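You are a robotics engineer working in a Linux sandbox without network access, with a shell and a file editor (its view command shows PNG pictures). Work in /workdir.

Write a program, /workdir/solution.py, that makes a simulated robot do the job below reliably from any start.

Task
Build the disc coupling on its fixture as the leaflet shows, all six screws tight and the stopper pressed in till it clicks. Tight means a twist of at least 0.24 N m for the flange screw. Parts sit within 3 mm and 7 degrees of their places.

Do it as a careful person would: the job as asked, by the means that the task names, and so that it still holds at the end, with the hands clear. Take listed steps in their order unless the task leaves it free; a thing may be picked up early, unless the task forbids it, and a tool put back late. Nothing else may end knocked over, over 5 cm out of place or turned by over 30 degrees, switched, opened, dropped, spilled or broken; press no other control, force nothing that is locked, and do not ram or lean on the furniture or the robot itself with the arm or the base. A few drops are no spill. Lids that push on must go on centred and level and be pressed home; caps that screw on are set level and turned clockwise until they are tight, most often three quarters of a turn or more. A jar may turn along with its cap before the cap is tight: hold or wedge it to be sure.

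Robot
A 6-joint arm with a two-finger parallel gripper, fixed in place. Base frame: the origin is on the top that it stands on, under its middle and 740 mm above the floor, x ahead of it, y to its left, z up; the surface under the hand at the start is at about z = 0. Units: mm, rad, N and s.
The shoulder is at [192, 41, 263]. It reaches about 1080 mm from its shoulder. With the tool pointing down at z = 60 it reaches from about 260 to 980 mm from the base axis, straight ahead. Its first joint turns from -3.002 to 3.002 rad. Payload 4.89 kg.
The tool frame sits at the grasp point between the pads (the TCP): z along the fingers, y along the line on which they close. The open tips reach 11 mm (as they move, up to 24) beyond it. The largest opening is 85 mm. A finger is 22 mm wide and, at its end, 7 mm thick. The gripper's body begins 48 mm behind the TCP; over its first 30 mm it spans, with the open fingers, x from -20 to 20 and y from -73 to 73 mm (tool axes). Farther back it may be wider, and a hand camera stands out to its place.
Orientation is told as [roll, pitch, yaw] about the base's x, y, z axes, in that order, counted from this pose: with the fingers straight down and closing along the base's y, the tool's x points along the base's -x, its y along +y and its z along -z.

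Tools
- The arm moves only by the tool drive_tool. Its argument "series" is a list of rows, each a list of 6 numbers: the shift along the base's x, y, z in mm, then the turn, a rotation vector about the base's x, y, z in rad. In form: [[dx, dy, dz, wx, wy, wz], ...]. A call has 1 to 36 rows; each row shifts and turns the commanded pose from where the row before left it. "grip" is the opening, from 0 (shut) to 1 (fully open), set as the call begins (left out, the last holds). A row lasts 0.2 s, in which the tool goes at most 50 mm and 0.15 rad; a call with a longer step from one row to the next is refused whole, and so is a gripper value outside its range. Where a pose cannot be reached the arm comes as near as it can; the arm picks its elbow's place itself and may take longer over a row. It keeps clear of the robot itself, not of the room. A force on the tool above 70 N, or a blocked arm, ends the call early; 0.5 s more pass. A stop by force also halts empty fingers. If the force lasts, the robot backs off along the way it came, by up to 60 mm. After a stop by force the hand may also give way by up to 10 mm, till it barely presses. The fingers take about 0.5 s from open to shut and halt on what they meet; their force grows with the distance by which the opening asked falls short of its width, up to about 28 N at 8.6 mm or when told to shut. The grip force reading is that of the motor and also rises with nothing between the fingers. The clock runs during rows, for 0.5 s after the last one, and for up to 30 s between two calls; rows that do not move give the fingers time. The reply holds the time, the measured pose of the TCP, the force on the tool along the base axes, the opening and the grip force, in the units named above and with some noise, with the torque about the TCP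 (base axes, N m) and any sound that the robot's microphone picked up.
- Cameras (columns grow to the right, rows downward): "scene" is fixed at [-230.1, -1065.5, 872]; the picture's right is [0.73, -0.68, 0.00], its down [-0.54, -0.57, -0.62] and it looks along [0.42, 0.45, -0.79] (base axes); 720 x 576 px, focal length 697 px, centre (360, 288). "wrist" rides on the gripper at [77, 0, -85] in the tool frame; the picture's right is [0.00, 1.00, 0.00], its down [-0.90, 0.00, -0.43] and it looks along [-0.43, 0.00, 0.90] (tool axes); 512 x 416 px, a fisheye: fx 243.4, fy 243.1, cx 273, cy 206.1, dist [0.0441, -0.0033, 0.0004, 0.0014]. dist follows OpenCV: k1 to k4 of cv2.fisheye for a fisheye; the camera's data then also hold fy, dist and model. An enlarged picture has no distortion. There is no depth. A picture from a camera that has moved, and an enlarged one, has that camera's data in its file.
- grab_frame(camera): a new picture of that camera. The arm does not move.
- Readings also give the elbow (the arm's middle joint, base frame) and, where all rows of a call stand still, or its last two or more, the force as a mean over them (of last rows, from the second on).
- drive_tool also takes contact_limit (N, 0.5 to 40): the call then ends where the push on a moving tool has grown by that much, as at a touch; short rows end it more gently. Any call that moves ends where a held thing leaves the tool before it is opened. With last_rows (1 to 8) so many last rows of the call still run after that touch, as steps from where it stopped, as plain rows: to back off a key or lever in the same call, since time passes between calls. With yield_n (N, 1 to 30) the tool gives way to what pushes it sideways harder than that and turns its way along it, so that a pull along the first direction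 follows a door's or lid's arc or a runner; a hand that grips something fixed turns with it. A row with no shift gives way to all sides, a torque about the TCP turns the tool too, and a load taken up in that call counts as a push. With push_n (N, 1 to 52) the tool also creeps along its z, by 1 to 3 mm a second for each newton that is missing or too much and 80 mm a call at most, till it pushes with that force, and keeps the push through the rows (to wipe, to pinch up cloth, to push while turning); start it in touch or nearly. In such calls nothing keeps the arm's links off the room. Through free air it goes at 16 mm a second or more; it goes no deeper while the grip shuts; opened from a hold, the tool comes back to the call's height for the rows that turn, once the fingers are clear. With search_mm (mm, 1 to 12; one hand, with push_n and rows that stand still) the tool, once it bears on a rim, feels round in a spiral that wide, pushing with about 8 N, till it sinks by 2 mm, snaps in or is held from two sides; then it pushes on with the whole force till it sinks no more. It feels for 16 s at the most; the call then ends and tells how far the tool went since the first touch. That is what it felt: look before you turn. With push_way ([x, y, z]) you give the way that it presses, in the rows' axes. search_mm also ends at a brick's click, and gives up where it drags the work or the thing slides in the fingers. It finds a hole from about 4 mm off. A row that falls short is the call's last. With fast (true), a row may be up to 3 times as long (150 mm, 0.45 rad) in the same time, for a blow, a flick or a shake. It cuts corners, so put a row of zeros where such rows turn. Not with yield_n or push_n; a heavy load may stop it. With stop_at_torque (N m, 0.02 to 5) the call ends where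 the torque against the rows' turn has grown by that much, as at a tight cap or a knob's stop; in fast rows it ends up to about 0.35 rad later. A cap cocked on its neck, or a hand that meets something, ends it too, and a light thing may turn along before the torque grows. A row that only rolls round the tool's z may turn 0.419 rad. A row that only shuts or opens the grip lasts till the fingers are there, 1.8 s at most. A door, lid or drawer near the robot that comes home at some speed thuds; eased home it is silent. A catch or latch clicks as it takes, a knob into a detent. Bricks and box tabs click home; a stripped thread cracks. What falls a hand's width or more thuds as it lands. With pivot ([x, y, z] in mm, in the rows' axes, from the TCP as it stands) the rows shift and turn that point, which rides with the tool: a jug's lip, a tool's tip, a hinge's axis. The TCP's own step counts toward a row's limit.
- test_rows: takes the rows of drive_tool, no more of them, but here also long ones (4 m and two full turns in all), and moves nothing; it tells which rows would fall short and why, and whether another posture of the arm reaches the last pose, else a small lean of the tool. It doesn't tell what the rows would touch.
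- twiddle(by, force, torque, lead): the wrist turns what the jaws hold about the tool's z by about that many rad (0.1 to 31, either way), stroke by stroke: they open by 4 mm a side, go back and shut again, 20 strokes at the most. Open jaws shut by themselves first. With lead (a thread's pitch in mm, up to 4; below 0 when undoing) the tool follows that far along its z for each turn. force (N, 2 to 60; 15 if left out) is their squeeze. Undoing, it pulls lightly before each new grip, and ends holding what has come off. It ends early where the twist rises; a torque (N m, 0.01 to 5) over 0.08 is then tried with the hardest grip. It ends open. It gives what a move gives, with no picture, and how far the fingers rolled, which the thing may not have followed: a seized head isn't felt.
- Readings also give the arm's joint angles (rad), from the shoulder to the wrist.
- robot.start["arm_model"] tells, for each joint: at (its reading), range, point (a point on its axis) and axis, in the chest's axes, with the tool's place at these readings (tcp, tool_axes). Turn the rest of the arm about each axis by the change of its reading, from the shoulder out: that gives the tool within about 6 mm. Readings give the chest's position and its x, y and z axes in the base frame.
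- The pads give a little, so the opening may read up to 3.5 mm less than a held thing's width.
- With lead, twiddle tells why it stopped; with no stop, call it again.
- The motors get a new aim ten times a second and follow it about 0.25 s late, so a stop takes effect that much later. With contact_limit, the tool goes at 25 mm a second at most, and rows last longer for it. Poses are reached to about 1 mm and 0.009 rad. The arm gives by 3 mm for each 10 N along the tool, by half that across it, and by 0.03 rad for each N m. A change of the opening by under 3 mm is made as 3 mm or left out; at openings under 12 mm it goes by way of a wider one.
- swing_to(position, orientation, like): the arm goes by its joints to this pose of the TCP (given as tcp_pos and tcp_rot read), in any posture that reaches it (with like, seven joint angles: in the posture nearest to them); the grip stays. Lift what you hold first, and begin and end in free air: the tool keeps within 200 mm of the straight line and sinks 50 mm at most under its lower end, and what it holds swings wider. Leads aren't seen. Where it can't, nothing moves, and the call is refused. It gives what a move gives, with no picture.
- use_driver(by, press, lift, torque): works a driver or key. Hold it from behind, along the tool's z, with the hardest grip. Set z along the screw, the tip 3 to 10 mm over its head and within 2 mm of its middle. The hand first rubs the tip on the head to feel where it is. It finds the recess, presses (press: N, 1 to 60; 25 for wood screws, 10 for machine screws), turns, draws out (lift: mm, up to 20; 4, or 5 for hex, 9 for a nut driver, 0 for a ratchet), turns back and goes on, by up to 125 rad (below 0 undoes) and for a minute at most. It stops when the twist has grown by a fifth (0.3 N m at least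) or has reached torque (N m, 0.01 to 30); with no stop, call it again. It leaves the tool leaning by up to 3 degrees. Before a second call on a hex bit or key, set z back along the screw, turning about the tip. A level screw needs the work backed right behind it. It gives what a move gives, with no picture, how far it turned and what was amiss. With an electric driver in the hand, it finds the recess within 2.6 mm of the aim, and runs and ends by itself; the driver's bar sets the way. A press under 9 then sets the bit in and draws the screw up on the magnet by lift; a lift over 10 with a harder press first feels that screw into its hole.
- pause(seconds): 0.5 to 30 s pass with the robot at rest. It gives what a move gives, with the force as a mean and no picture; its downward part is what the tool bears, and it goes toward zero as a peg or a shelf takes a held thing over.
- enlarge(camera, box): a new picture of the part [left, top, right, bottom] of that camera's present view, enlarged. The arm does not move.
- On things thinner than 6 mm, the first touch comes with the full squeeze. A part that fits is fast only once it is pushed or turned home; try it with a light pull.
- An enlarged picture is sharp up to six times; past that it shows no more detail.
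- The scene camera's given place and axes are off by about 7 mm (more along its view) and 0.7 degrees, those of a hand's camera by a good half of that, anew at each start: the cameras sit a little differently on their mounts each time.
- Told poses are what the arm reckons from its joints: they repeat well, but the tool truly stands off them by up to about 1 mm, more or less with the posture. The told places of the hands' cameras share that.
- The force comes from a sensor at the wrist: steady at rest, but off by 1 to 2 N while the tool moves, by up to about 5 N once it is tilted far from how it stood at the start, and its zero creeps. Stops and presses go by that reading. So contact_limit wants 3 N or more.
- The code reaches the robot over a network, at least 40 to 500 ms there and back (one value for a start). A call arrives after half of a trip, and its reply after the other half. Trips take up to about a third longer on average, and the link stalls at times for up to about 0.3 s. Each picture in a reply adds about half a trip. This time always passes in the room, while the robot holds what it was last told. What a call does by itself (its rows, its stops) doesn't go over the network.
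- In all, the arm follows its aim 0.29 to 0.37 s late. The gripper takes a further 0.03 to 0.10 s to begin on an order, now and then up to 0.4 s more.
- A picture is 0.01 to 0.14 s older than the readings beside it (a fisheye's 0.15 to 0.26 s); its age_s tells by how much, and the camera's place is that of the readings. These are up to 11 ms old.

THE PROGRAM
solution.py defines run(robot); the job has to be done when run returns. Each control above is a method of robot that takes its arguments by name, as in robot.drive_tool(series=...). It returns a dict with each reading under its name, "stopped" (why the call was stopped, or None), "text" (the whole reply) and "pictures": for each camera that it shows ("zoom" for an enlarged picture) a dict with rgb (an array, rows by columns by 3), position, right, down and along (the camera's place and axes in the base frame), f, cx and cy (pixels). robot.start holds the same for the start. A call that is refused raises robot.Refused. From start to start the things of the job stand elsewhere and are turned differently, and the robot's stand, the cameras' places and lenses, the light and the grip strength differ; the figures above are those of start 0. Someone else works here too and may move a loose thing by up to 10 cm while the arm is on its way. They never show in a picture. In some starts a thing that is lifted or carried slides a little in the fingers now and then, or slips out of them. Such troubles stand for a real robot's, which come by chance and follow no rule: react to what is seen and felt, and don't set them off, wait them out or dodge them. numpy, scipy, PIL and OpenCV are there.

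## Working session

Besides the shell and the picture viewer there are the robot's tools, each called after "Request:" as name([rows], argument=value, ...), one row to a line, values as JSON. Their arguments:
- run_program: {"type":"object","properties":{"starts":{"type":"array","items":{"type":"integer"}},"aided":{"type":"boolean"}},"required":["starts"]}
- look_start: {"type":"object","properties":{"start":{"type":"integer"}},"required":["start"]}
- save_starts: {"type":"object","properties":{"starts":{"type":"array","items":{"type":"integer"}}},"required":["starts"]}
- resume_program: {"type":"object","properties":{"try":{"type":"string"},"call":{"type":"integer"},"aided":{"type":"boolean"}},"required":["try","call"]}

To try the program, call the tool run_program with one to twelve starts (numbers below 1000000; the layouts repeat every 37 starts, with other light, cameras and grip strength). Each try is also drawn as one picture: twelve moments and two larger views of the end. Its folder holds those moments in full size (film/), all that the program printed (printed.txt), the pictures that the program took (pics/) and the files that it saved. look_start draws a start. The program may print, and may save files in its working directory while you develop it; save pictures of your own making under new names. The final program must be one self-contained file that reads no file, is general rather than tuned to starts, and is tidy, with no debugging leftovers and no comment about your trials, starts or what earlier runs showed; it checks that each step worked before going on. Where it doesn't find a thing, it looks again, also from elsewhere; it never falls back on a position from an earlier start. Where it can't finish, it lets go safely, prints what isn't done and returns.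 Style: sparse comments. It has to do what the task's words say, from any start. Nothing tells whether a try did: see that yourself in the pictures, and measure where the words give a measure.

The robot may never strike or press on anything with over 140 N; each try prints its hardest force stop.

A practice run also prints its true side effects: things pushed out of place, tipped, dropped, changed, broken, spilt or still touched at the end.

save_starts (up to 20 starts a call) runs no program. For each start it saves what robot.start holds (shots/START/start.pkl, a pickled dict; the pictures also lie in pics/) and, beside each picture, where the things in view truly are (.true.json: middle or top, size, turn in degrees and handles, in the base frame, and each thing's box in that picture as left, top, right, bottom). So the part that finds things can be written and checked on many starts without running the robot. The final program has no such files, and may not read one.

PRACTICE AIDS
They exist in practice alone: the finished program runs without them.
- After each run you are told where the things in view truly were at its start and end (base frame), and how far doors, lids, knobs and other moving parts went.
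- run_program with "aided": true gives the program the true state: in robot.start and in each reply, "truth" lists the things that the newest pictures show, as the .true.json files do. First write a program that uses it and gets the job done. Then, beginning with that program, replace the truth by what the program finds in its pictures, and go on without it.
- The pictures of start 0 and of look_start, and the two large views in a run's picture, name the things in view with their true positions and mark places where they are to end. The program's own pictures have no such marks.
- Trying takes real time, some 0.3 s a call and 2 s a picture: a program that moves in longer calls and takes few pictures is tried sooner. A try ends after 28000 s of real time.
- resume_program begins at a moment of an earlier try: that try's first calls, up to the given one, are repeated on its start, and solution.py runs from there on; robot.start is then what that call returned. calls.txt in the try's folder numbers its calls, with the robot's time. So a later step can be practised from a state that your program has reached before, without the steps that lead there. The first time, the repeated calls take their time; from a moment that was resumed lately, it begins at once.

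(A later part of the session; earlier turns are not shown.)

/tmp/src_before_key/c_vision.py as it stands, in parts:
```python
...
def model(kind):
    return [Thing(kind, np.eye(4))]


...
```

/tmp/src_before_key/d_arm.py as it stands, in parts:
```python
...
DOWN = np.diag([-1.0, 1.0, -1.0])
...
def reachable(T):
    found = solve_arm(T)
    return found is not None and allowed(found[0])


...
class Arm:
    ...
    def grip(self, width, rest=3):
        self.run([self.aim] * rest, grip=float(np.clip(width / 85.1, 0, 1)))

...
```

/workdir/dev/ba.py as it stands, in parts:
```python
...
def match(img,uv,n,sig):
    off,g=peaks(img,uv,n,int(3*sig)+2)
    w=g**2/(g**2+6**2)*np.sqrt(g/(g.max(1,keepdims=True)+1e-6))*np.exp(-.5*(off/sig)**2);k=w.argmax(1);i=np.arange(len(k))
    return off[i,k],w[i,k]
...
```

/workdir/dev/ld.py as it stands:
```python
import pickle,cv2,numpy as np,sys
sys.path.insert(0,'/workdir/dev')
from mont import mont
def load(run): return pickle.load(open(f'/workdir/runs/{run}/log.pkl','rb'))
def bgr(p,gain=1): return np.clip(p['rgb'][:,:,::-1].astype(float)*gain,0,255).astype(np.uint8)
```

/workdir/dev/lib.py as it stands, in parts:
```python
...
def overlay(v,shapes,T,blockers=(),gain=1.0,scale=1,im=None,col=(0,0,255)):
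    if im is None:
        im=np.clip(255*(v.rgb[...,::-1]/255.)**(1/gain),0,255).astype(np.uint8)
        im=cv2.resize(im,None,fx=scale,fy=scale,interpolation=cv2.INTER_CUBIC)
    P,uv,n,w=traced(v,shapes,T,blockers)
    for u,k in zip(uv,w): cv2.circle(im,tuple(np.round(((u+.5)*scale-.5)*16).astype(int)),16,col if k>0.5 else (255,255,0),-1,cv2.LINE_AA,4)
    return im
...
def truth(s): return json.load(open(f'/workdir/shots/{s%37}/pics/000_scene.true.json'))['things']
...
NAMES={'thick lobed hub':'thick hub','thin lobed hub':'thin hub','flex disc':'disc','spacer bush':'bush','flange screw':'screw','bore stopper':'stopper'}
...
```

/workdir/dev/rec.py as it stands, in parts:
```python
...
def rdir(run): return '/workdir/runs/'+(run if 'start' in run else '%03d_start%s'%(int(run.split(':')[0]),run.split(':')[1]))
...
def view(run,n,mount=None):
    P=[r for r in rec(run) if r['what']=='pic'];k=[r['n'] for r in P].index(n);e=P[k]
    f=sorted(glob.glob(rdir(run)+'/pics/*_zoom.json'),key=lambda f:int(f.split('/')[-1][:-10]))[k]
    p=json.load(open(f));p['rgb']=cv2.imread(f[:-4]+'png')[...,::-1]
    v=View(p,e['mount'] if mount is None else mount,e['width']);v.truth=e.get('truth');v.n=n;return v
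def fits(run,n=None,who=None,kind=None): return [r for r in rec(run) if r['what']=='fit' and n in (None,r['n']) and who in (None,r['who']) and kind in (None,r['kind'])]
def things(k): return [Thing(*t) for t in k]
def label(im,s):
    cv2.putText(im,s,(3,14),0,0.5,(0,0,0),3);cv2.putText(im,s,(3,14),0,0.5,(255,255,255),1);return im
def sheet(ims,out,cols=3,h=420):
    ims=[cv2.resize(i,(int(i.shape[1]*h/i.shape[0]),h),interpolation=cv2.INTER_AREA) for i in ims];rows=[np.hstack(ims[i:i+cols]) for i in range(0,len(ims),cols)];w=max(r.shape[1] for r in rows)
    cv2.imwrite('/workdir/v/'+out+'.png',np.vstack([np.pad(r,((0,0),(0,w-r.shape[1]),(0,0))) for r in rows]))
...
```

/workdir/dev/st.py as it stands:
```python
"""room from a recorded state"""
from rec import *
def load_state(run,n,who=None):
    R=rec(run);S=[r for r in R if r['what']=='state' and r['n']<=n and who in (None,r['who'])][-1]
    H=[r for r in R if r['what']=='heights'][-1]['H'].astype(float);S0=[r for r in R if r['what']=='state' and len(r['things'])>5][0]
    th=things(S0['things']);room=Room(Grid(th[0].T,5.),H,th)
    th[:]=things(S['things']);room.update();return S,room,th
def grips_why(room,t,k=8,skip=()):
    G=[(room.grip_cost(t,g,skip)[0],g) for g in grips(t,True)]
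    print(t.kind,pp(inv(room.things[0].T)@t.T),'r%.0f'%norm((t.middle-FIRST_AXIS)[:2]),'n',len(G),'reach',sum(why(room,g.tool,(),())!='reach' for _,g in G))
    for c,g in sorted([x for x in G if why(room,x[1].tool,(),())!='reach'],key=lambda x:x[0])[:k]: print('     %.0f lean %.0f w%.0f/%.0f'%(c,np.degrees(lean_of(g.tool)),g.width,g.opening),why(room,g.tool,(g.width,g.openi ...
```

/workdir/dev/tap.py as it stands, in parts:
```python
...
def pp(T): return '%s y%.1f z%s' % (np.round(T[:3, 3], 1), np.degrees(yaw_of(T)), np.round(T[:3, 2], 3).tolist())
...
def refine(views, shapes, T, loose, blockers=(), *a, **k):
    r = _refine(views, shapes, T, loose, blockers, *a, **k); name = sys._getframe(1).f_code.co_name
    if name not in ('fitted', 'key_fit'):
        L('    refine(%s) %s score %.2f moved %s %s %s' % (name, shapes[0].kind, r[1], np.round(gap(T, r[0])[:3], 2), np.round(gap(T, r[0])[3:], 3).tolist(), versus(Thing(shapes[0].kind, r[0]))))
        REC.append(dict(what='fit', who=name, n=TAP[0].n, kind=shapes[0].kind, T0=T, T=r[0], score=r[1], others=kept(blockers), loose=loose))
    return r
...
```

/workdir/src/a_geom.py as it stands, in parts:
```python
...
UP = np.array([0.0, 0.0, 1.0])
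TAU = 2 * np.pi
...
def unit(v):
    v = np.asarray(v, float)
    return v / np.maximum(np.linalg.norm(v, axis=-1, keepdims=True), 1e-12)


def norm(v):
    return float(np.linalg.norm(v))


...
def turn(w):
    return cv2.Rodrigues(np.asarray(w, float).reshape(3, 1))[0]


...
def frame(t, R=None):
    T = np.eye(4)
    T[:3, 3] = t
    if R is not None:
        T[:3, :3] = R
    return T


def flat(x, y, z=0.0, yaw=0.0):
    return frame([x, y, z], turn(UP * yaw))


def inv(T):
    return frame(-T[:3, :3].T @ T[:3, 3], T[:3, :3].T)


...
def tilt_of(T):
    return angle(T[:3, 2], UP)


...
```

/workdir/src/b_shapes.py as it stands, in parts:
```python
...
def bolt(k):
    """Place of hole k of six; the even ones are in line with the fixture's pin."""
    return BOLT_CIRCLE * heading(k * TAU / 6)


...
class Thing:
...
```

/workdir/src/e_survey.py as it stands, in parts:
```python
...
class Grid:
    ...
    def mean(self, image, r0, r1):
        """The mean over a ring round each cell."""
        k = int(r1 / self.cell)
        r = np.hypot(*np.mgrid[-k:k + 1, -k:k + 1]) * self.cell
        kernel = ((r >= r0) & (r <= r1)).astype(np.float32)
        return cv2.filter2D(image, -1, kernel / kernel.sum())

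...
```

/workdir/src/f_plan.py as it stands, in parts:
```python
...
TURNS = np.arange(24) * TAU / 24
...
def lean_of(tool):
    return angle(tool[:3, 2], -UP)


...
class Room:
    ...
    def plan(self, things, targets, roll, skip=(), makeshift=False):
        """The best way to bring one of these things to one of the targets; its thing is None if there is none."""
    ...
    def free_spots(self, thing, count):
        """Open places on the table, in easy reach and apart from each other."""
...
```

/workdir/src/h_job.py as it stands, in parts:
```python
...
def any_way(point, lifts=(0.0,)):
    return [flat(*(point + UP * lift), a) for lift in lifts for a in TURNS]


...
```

View /workdir/v/o.png

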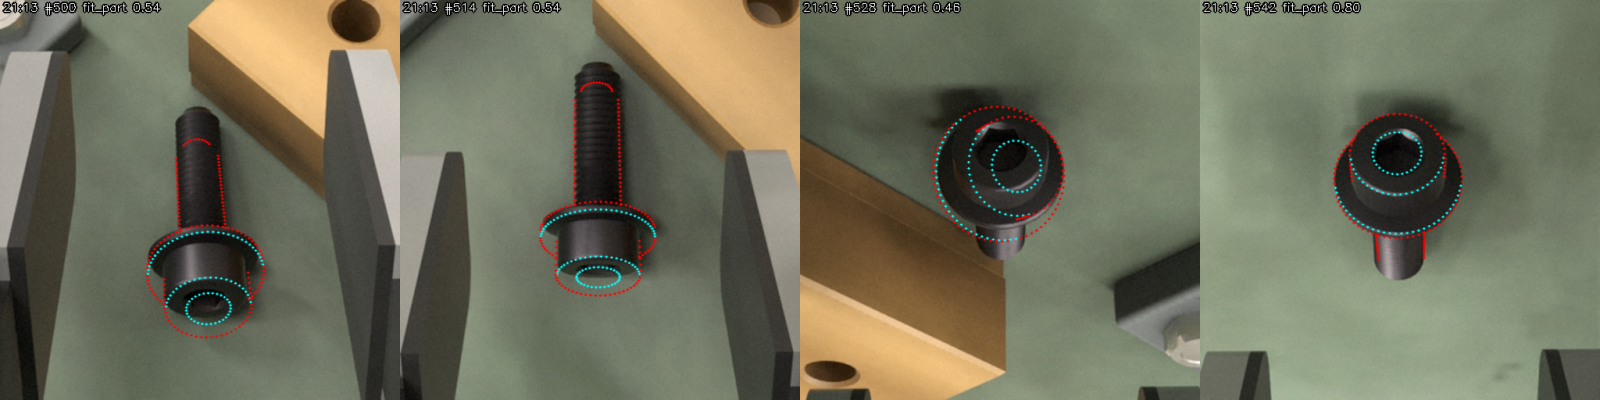

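```bash
cd /workdir/dev && python3 lg.py 21:0 551 592 -g "take|check_hold|lower|refit|insert" -v "> check_hold" | cut -c1-170 | sed -n 8,34p; python3 lg.py 21:27 586 600 -g "take|check_hold|lower|refit|insert" -v "> check_hold"| cut -c1-170 | tail -16; python3 rec.py 21:0 h400 c4 566 567 572 21:27 596
```

```text
#554 t1185 lower[6 cl=4] [2.1 -701.7 31.6] j6 0.56 F[-2 2 0] Tz-0.15 w17.5
554 < lower 0.18
556 > take <screw [7.2 -701.4 8.6] y-150.0 z[-0.847 -0.489 0.209]> <grip lean52 w18/32 c14>
#557 t1192 go[6 grip=0.38] [-5.3 -708.5 63.3] j6 0.41 F[0 3 1.4] Tz-0.32 w31.7
#559 t1195 take[3] [-4.4 -709.6 46.9] j6 0.41 F[-1 3 0.5] Tz-0.36 w31.7
#560 t1197 take[6 cl=5] [-4.8 -709.6 24.3] j6 0.41 F[-1 2 0.2] Tz-0.32 w31.7
#561 t1199 grip[3 grip=0.00] [-4.8 -709.6 24.4] j6 0.41 F[-1 3 0.6] Tz-0.36 w17.5
#562 t1202 rise[5] [-5.5 -709.3 70.8] j6 0.41 F[-1 3 0] Tz-0.37 w17.5
562 < take None hold [-3.8 0 20.8] y179.9 z[-0.44 0 -0.898]
563 (check_hold) screw 0.74 [0.4 -0.02 -0.15] [0.004 -0.003 0.007] err[0.1 -0.4 -0.1] tilt78
563 < check_hold True hold [-3.7 -0.1 21.1] y179.9 z[-0.444 0.008 -0.896]
563 > insert <thin hub [260.2 -651.7 57.7] y117.6> [276.4 -682.7 80.2] y132.6 16.00 2.50
#564 t1208 go[22] [285.2 -691.6 123.6] j6 2.65 F[0 2 -1.4] Tz0.09 w17.5
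565 (check_hold) screw 0.52 [-0.21 -0.44 -0.25] [-0.038 -0.01 0] err[0.5 -0.1 0.5] tilt1
565 (check_hold) screw 0.66 [0.91 -1.78 1.12] [-0.025 -0.01 -0.001] err[-2.1 2.7 -2] tilt1
565 (check_hold) screw 0.72 [1.13 -2.1 1.22] [0.001 0.009 0] err[-1.3 1.8 -1.4] tilt1
565 (check_hold) screw 0.74 [-0.44 -0.42 0.06] [-0.033 -0.022 0] err[-1.1 1.6 -1.2] tilt1
565 < check_hold True hold [-5.9 -0.2 25.6] y179.9 z[-0.51 -0.001 -0.86]
566 (refit) thin hub 0.91 [-0.85 -0.04 0.39] [0 0 -0.003] err[0.3 -0.7 0.1] tilt0
#567 t1211 insert[2] [287.7 -695.6 123.9] j6 2.68 F[0 2 -0.9] Tz0.12 w17.5
567 > lower [275.5 -682.8 80.6] y132.5 16.00
#568 t1213 lower[3] [286.9 -696.3 119.6] j6 2.68 F[0 2 -0.9] Tz0.11 w17.5
#569 t1216 lower[11 cl=6] [287.1 -696.5 106] j6 2.68 F[0 2 0.5] Tz0.1 w17.5 STOP 10
569 < lower 6.38
#570 t1218 rise[5] [287.2 -696.8 125.6] j6 2.68 F[0 2 -1.1] Tz0.11 w17.5
#571 t1221 go[7] [287.9 -696.4 125] j6 2.68 F[0 2 -1.4] Tz0.1 w17.5
572 (check_hold) screw 0.66 [-0.25 -0.06 0.09] [0.012 0.013 0] err[-2.6 2.2 -1.5] tilt5
594 (check_hold) screw 0.60 [0.21 0.23 -0.81] [0 -0.057 0.001] err[-0.2 -0.4 0.1] tilt78
594 (check_hold) screw 0.63 [-0.54 0.26 1.88] [0.001 0.041 0] err[-0.1 -0.4 -0.1] tilt78
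594 < check_hold True hold [-5 0.1 20.8] y-179.8 z[-0.441 0.001 -0.898]
594 > insert <thin hub [261.2 -649.9 57.9] y121.6> [277.8 -619.1 80.4] y-118.4 16.00 2.50
#595 t1011 go[21] [283.7 -606.6 122.9] j6 0.70 F[-2 -1 0.1] Tz0.1 w17.6
596 (check_hold) screw 0.69 [0.51 -0.02 -0.15] [0.001 0.004 0] err[-0.3 -0.6 0.6] tilt0
596 (check_hold) screw 0.69 [1.04 0.79 0.66] [0.006 0.005 0] err[-0.4 -0.7 0.6] tilt0
596 (check_hold) screw 0.73 [0.04 -1.13 -0.47] [0.045 -0.016 0] err[-0.1 -0.3 0.9] tilt0
596 (check_hold) screw 0.63 [1.87 2.44 1.53] [-0.035 0.026 0] err[-0.8 -1.4 0.1] tilt0
596 < check_hold True hold [-5.1 -0.2 21.1] y-179.7 z[-0.438 0.006 -0.899]
597 (refit) thin hub 0.91 [0.31 -0.21 0.42] [0 0 -0.008] err[-0.5 -1.1 0.3] tilt0
#598 t1012 insert[2] [285 -607.2 123.1] j6 0.70 F[-2 0 0.1] Tz0.09 w17.6
598 > lower [278.4 -619.5 80.8] y-118.9 16.00
#599 t1014 lower[3] [285.2 -607 117.4] j6 0.71 F[-2 0 0.1] Tz0.11 w17.6
#600 t1016 lower[11 cl=6] [285.2 -607.3 104.9] j6 0.71 F[-2 -1 1.2] Tz0.07 w17.6 STOP 10
600 < lower 7.35Traceback (most recent call last):
  File "/workdir/dev/rec.py", line 24, in <module>
    n=int(a.rstrip('r'));v=view(run,n);im=overlay(v,model('bush'),frame([0,0,5000]),gain=1.2);s=''
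                           ~~~~^^^^^^^
  File "/workdir/dev/rec.py", line 7, in view
    P=[r for r in rec(run) if r['what']=='pic'];k=[r['n'] for r in P].index(n);e=P[k]
                                                  ~~~~~~~~~~~~~~~~~~~~~~~~~^^^
ValueError: 567 is not in list
```

```bash
cd /workdir/dev && python3 - <<'E'
from rec import *
ims=[]
for run,n,k in (('21:0',565,0),('21:0',565,3),('21:0',572,0),('21:27',596,0),('21:27',604,0),('21:27',597,0)):
    try: v=view(run,n)
    except ValueError:
        n=[r['n'] for r in fits(run,None,'check_hold') if r['n']>=n][0];v=view(run,n)
    f=fits(run,n)[k];im=overlay(v,model(f['kind']),f['T'],things(f['others']),gain=1.5);ims.append(label(im,'%s #%d %.2f'%(run,n,f['score'])))
sheet(ims,'o',3,440)
E
```

```text
(no output)
```

View /workdir/v/o.png

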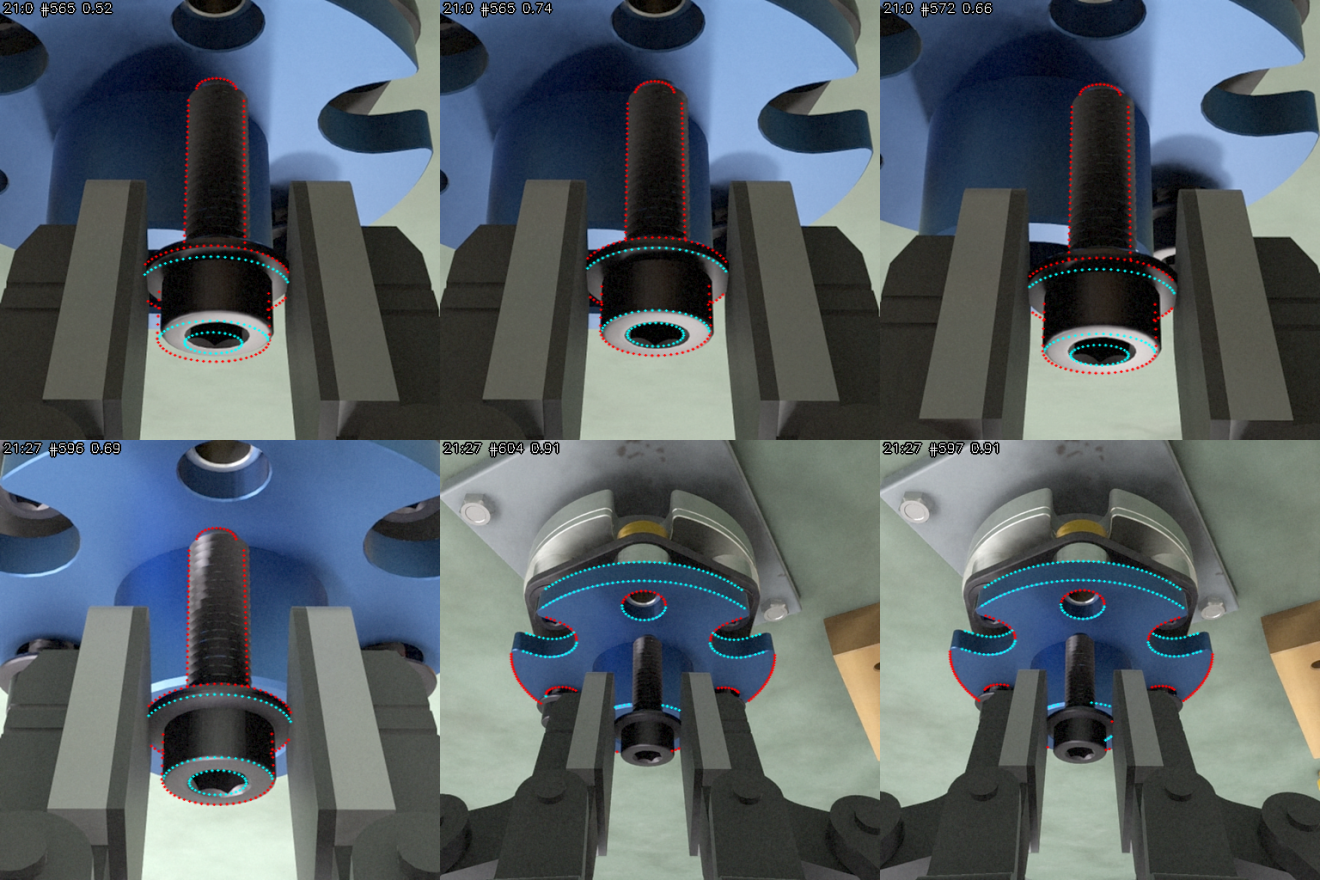

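```bash
cd /workdir/dev && python3 lg.py 21:7 135 165 -g "take|check_hold|set_down" -v "> check_hold|^#" | cut -c1-170; python3 lg.py 21:7 605 616 -v "> check_hold|^#" | cut -c1-170; cat > t31.py <<'E'
from st import *
S,room,th=load_state('21:7',135)
hub=[t for t in th if t.kind=='thick hub'][0]
T=any_way(bolt(3)+UP*11);T=[hub.T@t for t in T]
b=[t for k,t in enumerate(th) if t.kind=='bush' and k not in S['built']]
p=room.plan(b,T,0.);print(p.cost,pp(p.thing.T),pp(p.grip.tool))
for t in T: 
    tool=t@inv(p.thing.T)@p.grip.tool;print(why(room,tool,(19,30),(p.thing,)),end=' ')
E
python3 t31.py | cut -c1-2500
```

```text
135 > take <bush [594.3 -345.1 0] y0.0> <grip lean0 w19/34 c0>
141 < take None hold [-0.1 0 28.4] y134.7 z[0.003 0.005 -1]
142 (check_hold) bush 0.85 [0.17 -0.07 0.16] [-0.01 -0.016 0] err[0 -0.8 0.1] tilt1
142 < check_hold True hold [-0.4 0 28] y134.7 z[0.023 0.001 -1]
142 > set_down [24]
147 < set_down None
147 > take <bush [465.5 -353.8 0] y0.0> <grip lean0 w19/34 c0>
153 < take None hold [-0.1 0 28.1] y119.8 z[0 0 -1]
154 (check_hold) bush 0.86 [0.1 -0.28 0.23] [-0.013 0.004 0] err[-0.8 -0.6 -0.2] tilt1
154 < check_hold True hold [-0.2 -0.1 27.8] y119.9 z[0.009 0.01 -1]
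154 > set_down [24]
159 < set_down None
159 > take <bush [465.5 -353.8 0] y0.0> <grip lean0 w19/34 c0>
165 < take None hold [0.4 0 29.1] y119.8 z[0 0 -1]
(refit) bush 0.75 [-0.07 0.17 -0.82] [0.012 -0.003 0] err[-1.5 -0.6 -1] tilt180
< confirm True
< persist <bush [652.5 -407.7 44.8] y-61.9>
> persist  fitting a bush 12
> fetch bush [24]
> take <bush [799.9 -720.3 -0.1] y0.0> <grip lean39 w19/34 c9>
(fit_part) bush 0.63 [0.93 -2.07 -0.01] [0 0 0] err[-1.1 -0.4 -0.1] tilt0
< take None hold [-10.9 0 30.1] y-18.9 z[0.63 0 -0.777]
< fetch True
(check_hold) bush 0.76 [-0.83 0.09 -0.98] [0.026 0.038 -0.001] err[-1.7 -0.4 -1.2] tilt0
< check_hold True hold [-12.1 -0.4 30.3] y-19.4 z[0.662 0.015 -0.749]
> insert <disc [678.1 -383.8 35.8] y103.1> [711.6 -394 44.8] y-1.9 3.00 1.60
(check_hold) bush 0.61 [-0.66 -0.07 -0.51] [0.045 0.043 -0.002] err[-1.6 -0.2 -2] tilt3
(check_hold) bush 0.77 [0.37 -0.52 0.62] [0.018 -0.053 0.005] err[-0.8 -0.7 -4.4] tilt3
(check_hold) bush 0.70 [1.42 -0.82 1.03] [-0.003 -0.132 0.008] err[-0.6 -0.7 -2.7] tilt3
(check_hold) bush 0.75 [1.47 -0.75 1.11] [-0.001 -0.144 0.007] err[-0.8 -0.7 -4.3] tilt3
< check_hold True hold [-12.6 -0.6 33.8] y-17.4 z[0.546 0.049 -0.836]
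(refit) disc 0.47 [0.29 -0.01 -0.03] [0 0 -0.001] err[-0.6 -0.8 -0.2] tilt0
< insert False
> set_down [24]
> lower [564.2 -537.8 0] y0.0 6 4
7.545120518810762 [ 594.33 -345.09   -0.03] yaw0.0 z[0. 0. 1.] [ 594.33 -345.09   28.59] yaw135.0 z[ 0.  0. -1.]
{'thick hub3': '-3.9@[-11.  22.  13.]'} {'thick hub3': '-0.2@[-11.  18.   9.]'} {} {} reach reach reach {'thick hub3': '-4.6@[ -3. -28.  14.]'} {'thick hub3': '-4.8@[ -3. -21.  14.]', 'fixture0': '-2.5@[ -8. -28.  14.]'} {'thick hub3': '-4.8@[  3. -21.  14.]', 'fixture0': '-1.2@[ -3. -28.  14.]'} {'thick hub3': '-4.8@[  3. -21.  14.]', 'fixture0': '-2.4@[  8. -29.  14.]'} {'thick hub3': '-4.6@[  3. -28.  14.]'} {'thick hub3': '-3.9@[ 11. -22.  20.]'} {'thick hub3': '-0.2@[ 11. -18.   9.]'} {} {} {} {'thick hub3': '-0.2@[11. 18.  9.]'} {'thick hub3': '-3.9@[11. 22. 13.]'} {'thick hub3': '-4.6@[ 3. 29. 14.]'} {'thick hub3': '-4.8@[ 3. 21. 14.]', 'fixture0': '-2.5@[ 8. 29. 14.]'} {'thick hub3': '-4.8@[-3. 21. 14.]', 'fixture0': '-1.2@[ 3. 29. 14.]'} {'thick hub3': '-4.8@[-3. 21. 14.]', 'fixture0': '-2.4@[-8. 29. 14.]'} {'thick hub3': '-4.6@[-3. 29. 14.]'} 
```

```bash
cd /workdir/dev && cat > t32.py <<'E'
"""held parts: error of the pose predicted from the grasp, and of the recorded fit, against truth (tool axes; los)"""
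from rec import *
import re
TRUE={v:k for k,v in NAMES.items()}
def cases(run):
    takes=[];n=0
    for l in open(rdir(run)+'/log.txt'):
        m=re.match(r'#(\d+)',l)
        if m: n=int(m.group(1))
        if '< take None' in l: takes.append(n)
    seen=set();last=None
    for f in fits(run,None,'check_hold'):
        if f['kind']=='key' or f['n'] in seen: continue
        seen.add(f['n']);v=view(run,f['n']);tk=max(t for t in takes if t<=f['n'])
        if last is None or last[0]!=tk: last=(tk,inv(v.tool)@f['T0'])
        T0=v.tool@last[1];c=[t for t in v.truth or [] if t['name']==TRUE[f['kind']]]
        if not c: continue
        mid=Thing(f['kind'],T0).middle;t=min(c,key=lambda t:norm(mid-t['centre']))
        if norm(mid-t['centre'])<20: yield v,f,T0,t,tk
if __name__=='__main__':
  E={}
  for run in sys.argv[1:]:
    for v,f,T0,t,tk in cases(run):
        e=(Thing(f['kind'],T0).middle-t['centre'])@v.tool[:3,:3];E.setdefault(f['kind'],[]).append(e)
        if norm(e)>2.2: print(run,f['n'],tk,f['kind'],e.round(1),'tilt %.0f vs %s'%(np.degrees(tilt_of(T0)),t['tilt']))
  for k,e in E.items(): print(k,len(e),np.mean(e,0),np.std(e,0))
E
OMP_NUM_THREADS=1 python3 t32.py 21:0 21:7 21:13 21:23 21:27 21:29 20:0 20:23 20:29
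```

```text
21:0 579 562 screw [-1.3  0.  -1.9] tilt 3 vs 4
thick hub 18 [ 0.217 -0.291 -0.354] [0.428 0.616 0.353]
bush 110 [-0.09  -0.097  0.036] [0.578 0.448 0.286]
disc 18 [ 0.029 -0.273 -0.132] [0.54  0.451 0.362]
screw 110 [-0.336 -0.017 -0.211] [0.513 0.455 0.556]
thin hub 18 [ 0.086 -0.276  0.125] [0.722 0.483 0.382]
stopper 7 [ 0.223 -0.012 -0.226] [0.425 0.163 0.288]
```

```bash
cd /workdir/dev && cat > t33.py <<'E'
from t32 import *
C=[(run,*c) for run in sys.argv[1:] for c in cases(run) if c[1]['kind'] in ('screw','bush','stopper','thin hub')]
V={'none':None,'old':([2,.3,1,.03,.08,.03],0),'los':([1,.3,.2,.02,.03,.02],1),'los2':([1,.3,.15,.005,.008,.005],1),'los3':([1,.3,.1,.002,.002,.002],1)}
R={}
for run,v,f,T0,t,tk in C:
    k=f['kind'];mid=Thing(k,T0).middle;y=v.tool[:3,1];los=mid-v.eye;los=unit(los-y*(los@y));A=np.column_stack([np.cross(y,los),y,los])
    for name,o in V.items():
        T,s=(T0,0) if o is None else refine([v],model(k),T0,np.array(o[0]),things(f['others']),A if o[1] else v.tool[:3,:3])
        e=(Thing(k,T).middle-t['centre'])@A;tt=min(t['tilt'],180-t['tilt'])
        R.setdefault((k,name),[]).append([*e,np.degrees(min(tilt_of(T),np.pi-tilt_of(T)))-tt,s])
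for k,r in sorted(R.items()): r=np.array(r);print(k,len(r),'mean',r.mean(0).round(2),'sd',r.std(0).round(2),'max',np.abs(r).max(0)[:4].round(1),'minscore %.2f'%r[:,4].min())
E
OMP_NUM_THREADS=1 python3 t33.py 21:0 21:7 21:13 21:23 21:27 21:29
```

```text
('bush', 'los') 80 mean [-0.14  0.09  0.04 -0.17  0.81] sd [0.56 0.5  0.4  0.72 0.07] max [1.6 1.7 1.2 2.2] minscore 0.52
('bush', 'los2') 80 mean [-0.14  0.1   0.06 -0.29  0.79] sd [0.55 0.51 0.41 0.53 0.08] max [1.6 1.7 1.2 1.9] minscore 0.46
('bush', 'los3') 80 mean [-0.14  0.1   0.07 -0.29  0.79] sd [0.55 0.51 0.41 0.53 0.07] max [1.6 1.7 1.2 2. ] minscore 0.46
('bush', 'none') 80 mean [-0.02 -0.09  0.07 -0.29  0.  ] sd [0.56 0.47 0.41 0.53 0.  ] max [1.7 1.5 1.2 2. ] minscore 0.00
('bush', 'old') 80 mean [-0.16  0.09  0.1  -0.02  0.81] sd [0.57 0.5  0.57 0.96 0.06] max [1.6 1.7 1.6 2.6] minscore 0.63
('screw', 'los') 80 mean [-0.24  0.23  0.1  -0.06  0.74] sd [0.46 0.41 0.57 0.55 0.07] max [1.8 1.2 1.6 1.7] minscore 0.57
('screw', 'los2') 80 mean [-0.22  0.23  0.08 -0.02  0.72] sd [0.47 0.41 0.57 0.35 0.08] max [1.8 1.2 1.6 1.1] minscore 0.50
('screw', 'los3') 80 mean [-0.23  0.24  0.06  0.02  0.72] sd [0.47 0.41 0.58 0.35 0.08] max [1.7 1.2 1.6 1.2] minscore 0.49
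('screw', 'none') 80 mean [-0.39  0.05  0.06  0.02  0.  ] sd [0.56 0.47 0.58 0.36 0.  ] max [2.1 1.6 1.6 1.3] minscore 0.00
('screw', 'old') 80 mean [-0.24  0.23  0.3   0.13  0.74] sd [0.46 0.43 0.57 0.61 0.07] max [1.8 1.2 1.6 2.2] minscore 0.58
('stopper', 'los') 7 mean [ 0.03  0.12 -0.23  0.32  0.71] sd [0.38 0.11 0.36 0.38 0.1 ] max [0.6 0.3 0.7 1. ] minscore 0.51
('stopper', 'los2') 7 mean [ 0.03  0.12 -0.26  0.09  0.72] sd [0.38 0.11 0.36 0.11 0.1 ] max [0.6 0.3 0.8 0.2] minscore 0.51
('stopper', 'los3') 7 mean [ 0.03  0.12 -0.29  0.01  0.72] sd [0.38 0.1  0.36 0.11 0.1 ] max [0.6 0.3 0.8 0.2] minscore 0.50
('stopper', 'none') 7 mean [ 0.05 -0.01 -0.31  0.    0.  ] sd [0.37 0.16 0.36 0.11 0.  ] max [0.6 0.3 0.8 0.2] minscore 0.00
('stopper', 'old') 7 mean [-0.05  0.12  0.32  0.68  0.81] sd [0.36 0.11 0.49 1.43 0.03] max [0.6 0.2 1.1 3.6] minscore 0.76
('thin hub', 'los') 14 mean [ 0.15 -0.17 -0.09  0.19  0.86] sd [0.58 0.47 0.45 0.39 0.08] max [1.3 1.1 1.  0.7] minscore 0.60
('thin hub', 'los2') 14 mean [ 0.16 -0.15 -0.06 -0.1   0.86] sd [0.59 0.5  0.47 0.75 0.09] max [1.4 1.  1.  2.7] minscore 0.56
('thin hub', 'los3') 14 mean [ 0.17 -0.15 -0.06 -0.12  0.86] sd [0.59 0.5  0.47 0.73 0.09] max [1.4 1.  1.  2.6] minscore 0.58
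('thin hub', 'none') 14 mean [ 0.23 -0.31 -0.06 -0.12  0.  ] sd [0.68 0.53 0.47 0.72 0.  ] max [1.3 1.3 1.  2.6] minscore 0.00
('thin hub', 'old') 14 mean [ 0.09 -0.2  -0.2   0.2   0.87] sd [0.6  0.54 0.44 0.36 0.05] max [1.3 1.4 1.  0.8] minscore 0.75
```

```bash
cd /workdir/dev && cat > t31.py <<'E'
from st import *
S,room,th=load_state('21:27',987)
key=th[S['held']];hold=S['hold']
spots=room.free_spots(key,3)
up = [flat(p[0], p[1], 0, a) for p in spots for a in TURNS[::2]]
for z, tilt, roll in ((21.5, 1.24, 0),):
  for a in (0, TAU / 2):
    for T in up[:12:2]:
        K=T @ frame(UP * z, turn([0, tilt, 0]) @ turn(UP * (roll + a))) @ frame(-key.shape.middle);tool=K@inv(hold)
        print(a,'%.0f'%np.degrees(lean_of(tool)),tool[:3,3].round(),why(room,tool,(16,27),(key,)))
E
python3 t31.py | cut -c1-200
```

```text
0 152 [  57. -741.   39.] reach
0 152 [  44. -718.   39.] reach
0 152 [  18. -717.   39.] reach
0 152 [   4. -740.   39.] reach
0 152 [  16. -763.   39.] reach
0 152 [  43. -764.   39.] reach
3.141592653589793 10 [  62. -740.   24.] {'table': '-2.5@[-11.  20.  24.]'}
3.141592653589793 10 [  46. -712.   24.] {'table': '-2.5@[-11.  20.  24.]'}
3.141592653589793 10 [  14. -713.   24.] {'table': '-2.5@[-11.  20.  24.]'}
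3.141592653589793 10 [  -1. -741.   24.] {'table': '-2.5@[-11.  20.  24.]'}
3.141592653589793 10 [  15. -768.   24.] {'table': '-2.5@[-11.  20.  24.]'}
3.141592653589793 10 [  47. -767.   24.] {'table': '-2.5@[-11.  20.  24.]'}
```

```bash
cd /workdir/dev && python3 - <<'E'
from lib import *
for lean in (0,.11,.22,.3,.4,.5,.7):
    print(lean,max(r for r in range(800,1200,2) if reachable(frame([60+r,0,76],turn([0,-lean,0])@DOWN))),end=' | ')
print()
for s in range(37):
    T=truth(s)
    o={}
    for t in T:
        if t['name'] in NAMES:
            r=np.hypot(t['centre'][0]-60,t['centre'][1])
            if r>915: o.setdefault(NAMES[t['name']],[]).append(int(r))
    print(s,sum(t['name']=='flange screw' for t in T),o,end='; ')
E
```

```text
0 922 | 0.11 948 | 0.22 974 | 0.3 990 | 0.4 1010 | 0.5 1028 | 0.7 1054 | 
0 6 {'bush': [1019], 'screw': [977]}; 1 6 {'bush': [991, 944, 918]}; 2 6 {'bush': [925]}; 3 6 {'screw': [921, 920]}; 4 6 {}; 5 6 {}; 6 6 {}; 7 6 {'bush': [929, 1035, 962], 'screw': [987, 921]}; 8 6 {'screw': [934, 933]}; 9 6 {'bush': [926], 'screw': [917]}; 10 6 {'screw': [921]}; 11 6 {'bush': [932, 930]}; 12 6 {'bush': [971, 915], 'screw': [922]}; 13 6 {}; 14 6 {}; 15 6 {'bush': [990, 935]}; 16 6 {}; 17 6 {}; 18 6 {'bush': [941]}; 19 6 {'bush': [984], 'stopper': [928]}; 20 6 {'screw': [970], 'stopper': [1000]}; 21 6 {'bush': [977], 'screw': [960], 'stopper': [922]}; 22 6 {'screw': [927]}; 23 6 {'screw': [943]}; 24 6 {'bush': [953], 'screw': [921]}; 25 6 {}; 26 6 {}; 27 6 {'stopper': [997]}; 28 6 {'bush': [931]}; 29 6 {'stopper': [963]}; 30 6 {'bush': [925, 1002]}; 31 6 {}; 32 6 {}; 33 6 {}; 34 6 {}; 35 6 {'screw': [916]}; 36 6 {}; 
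```

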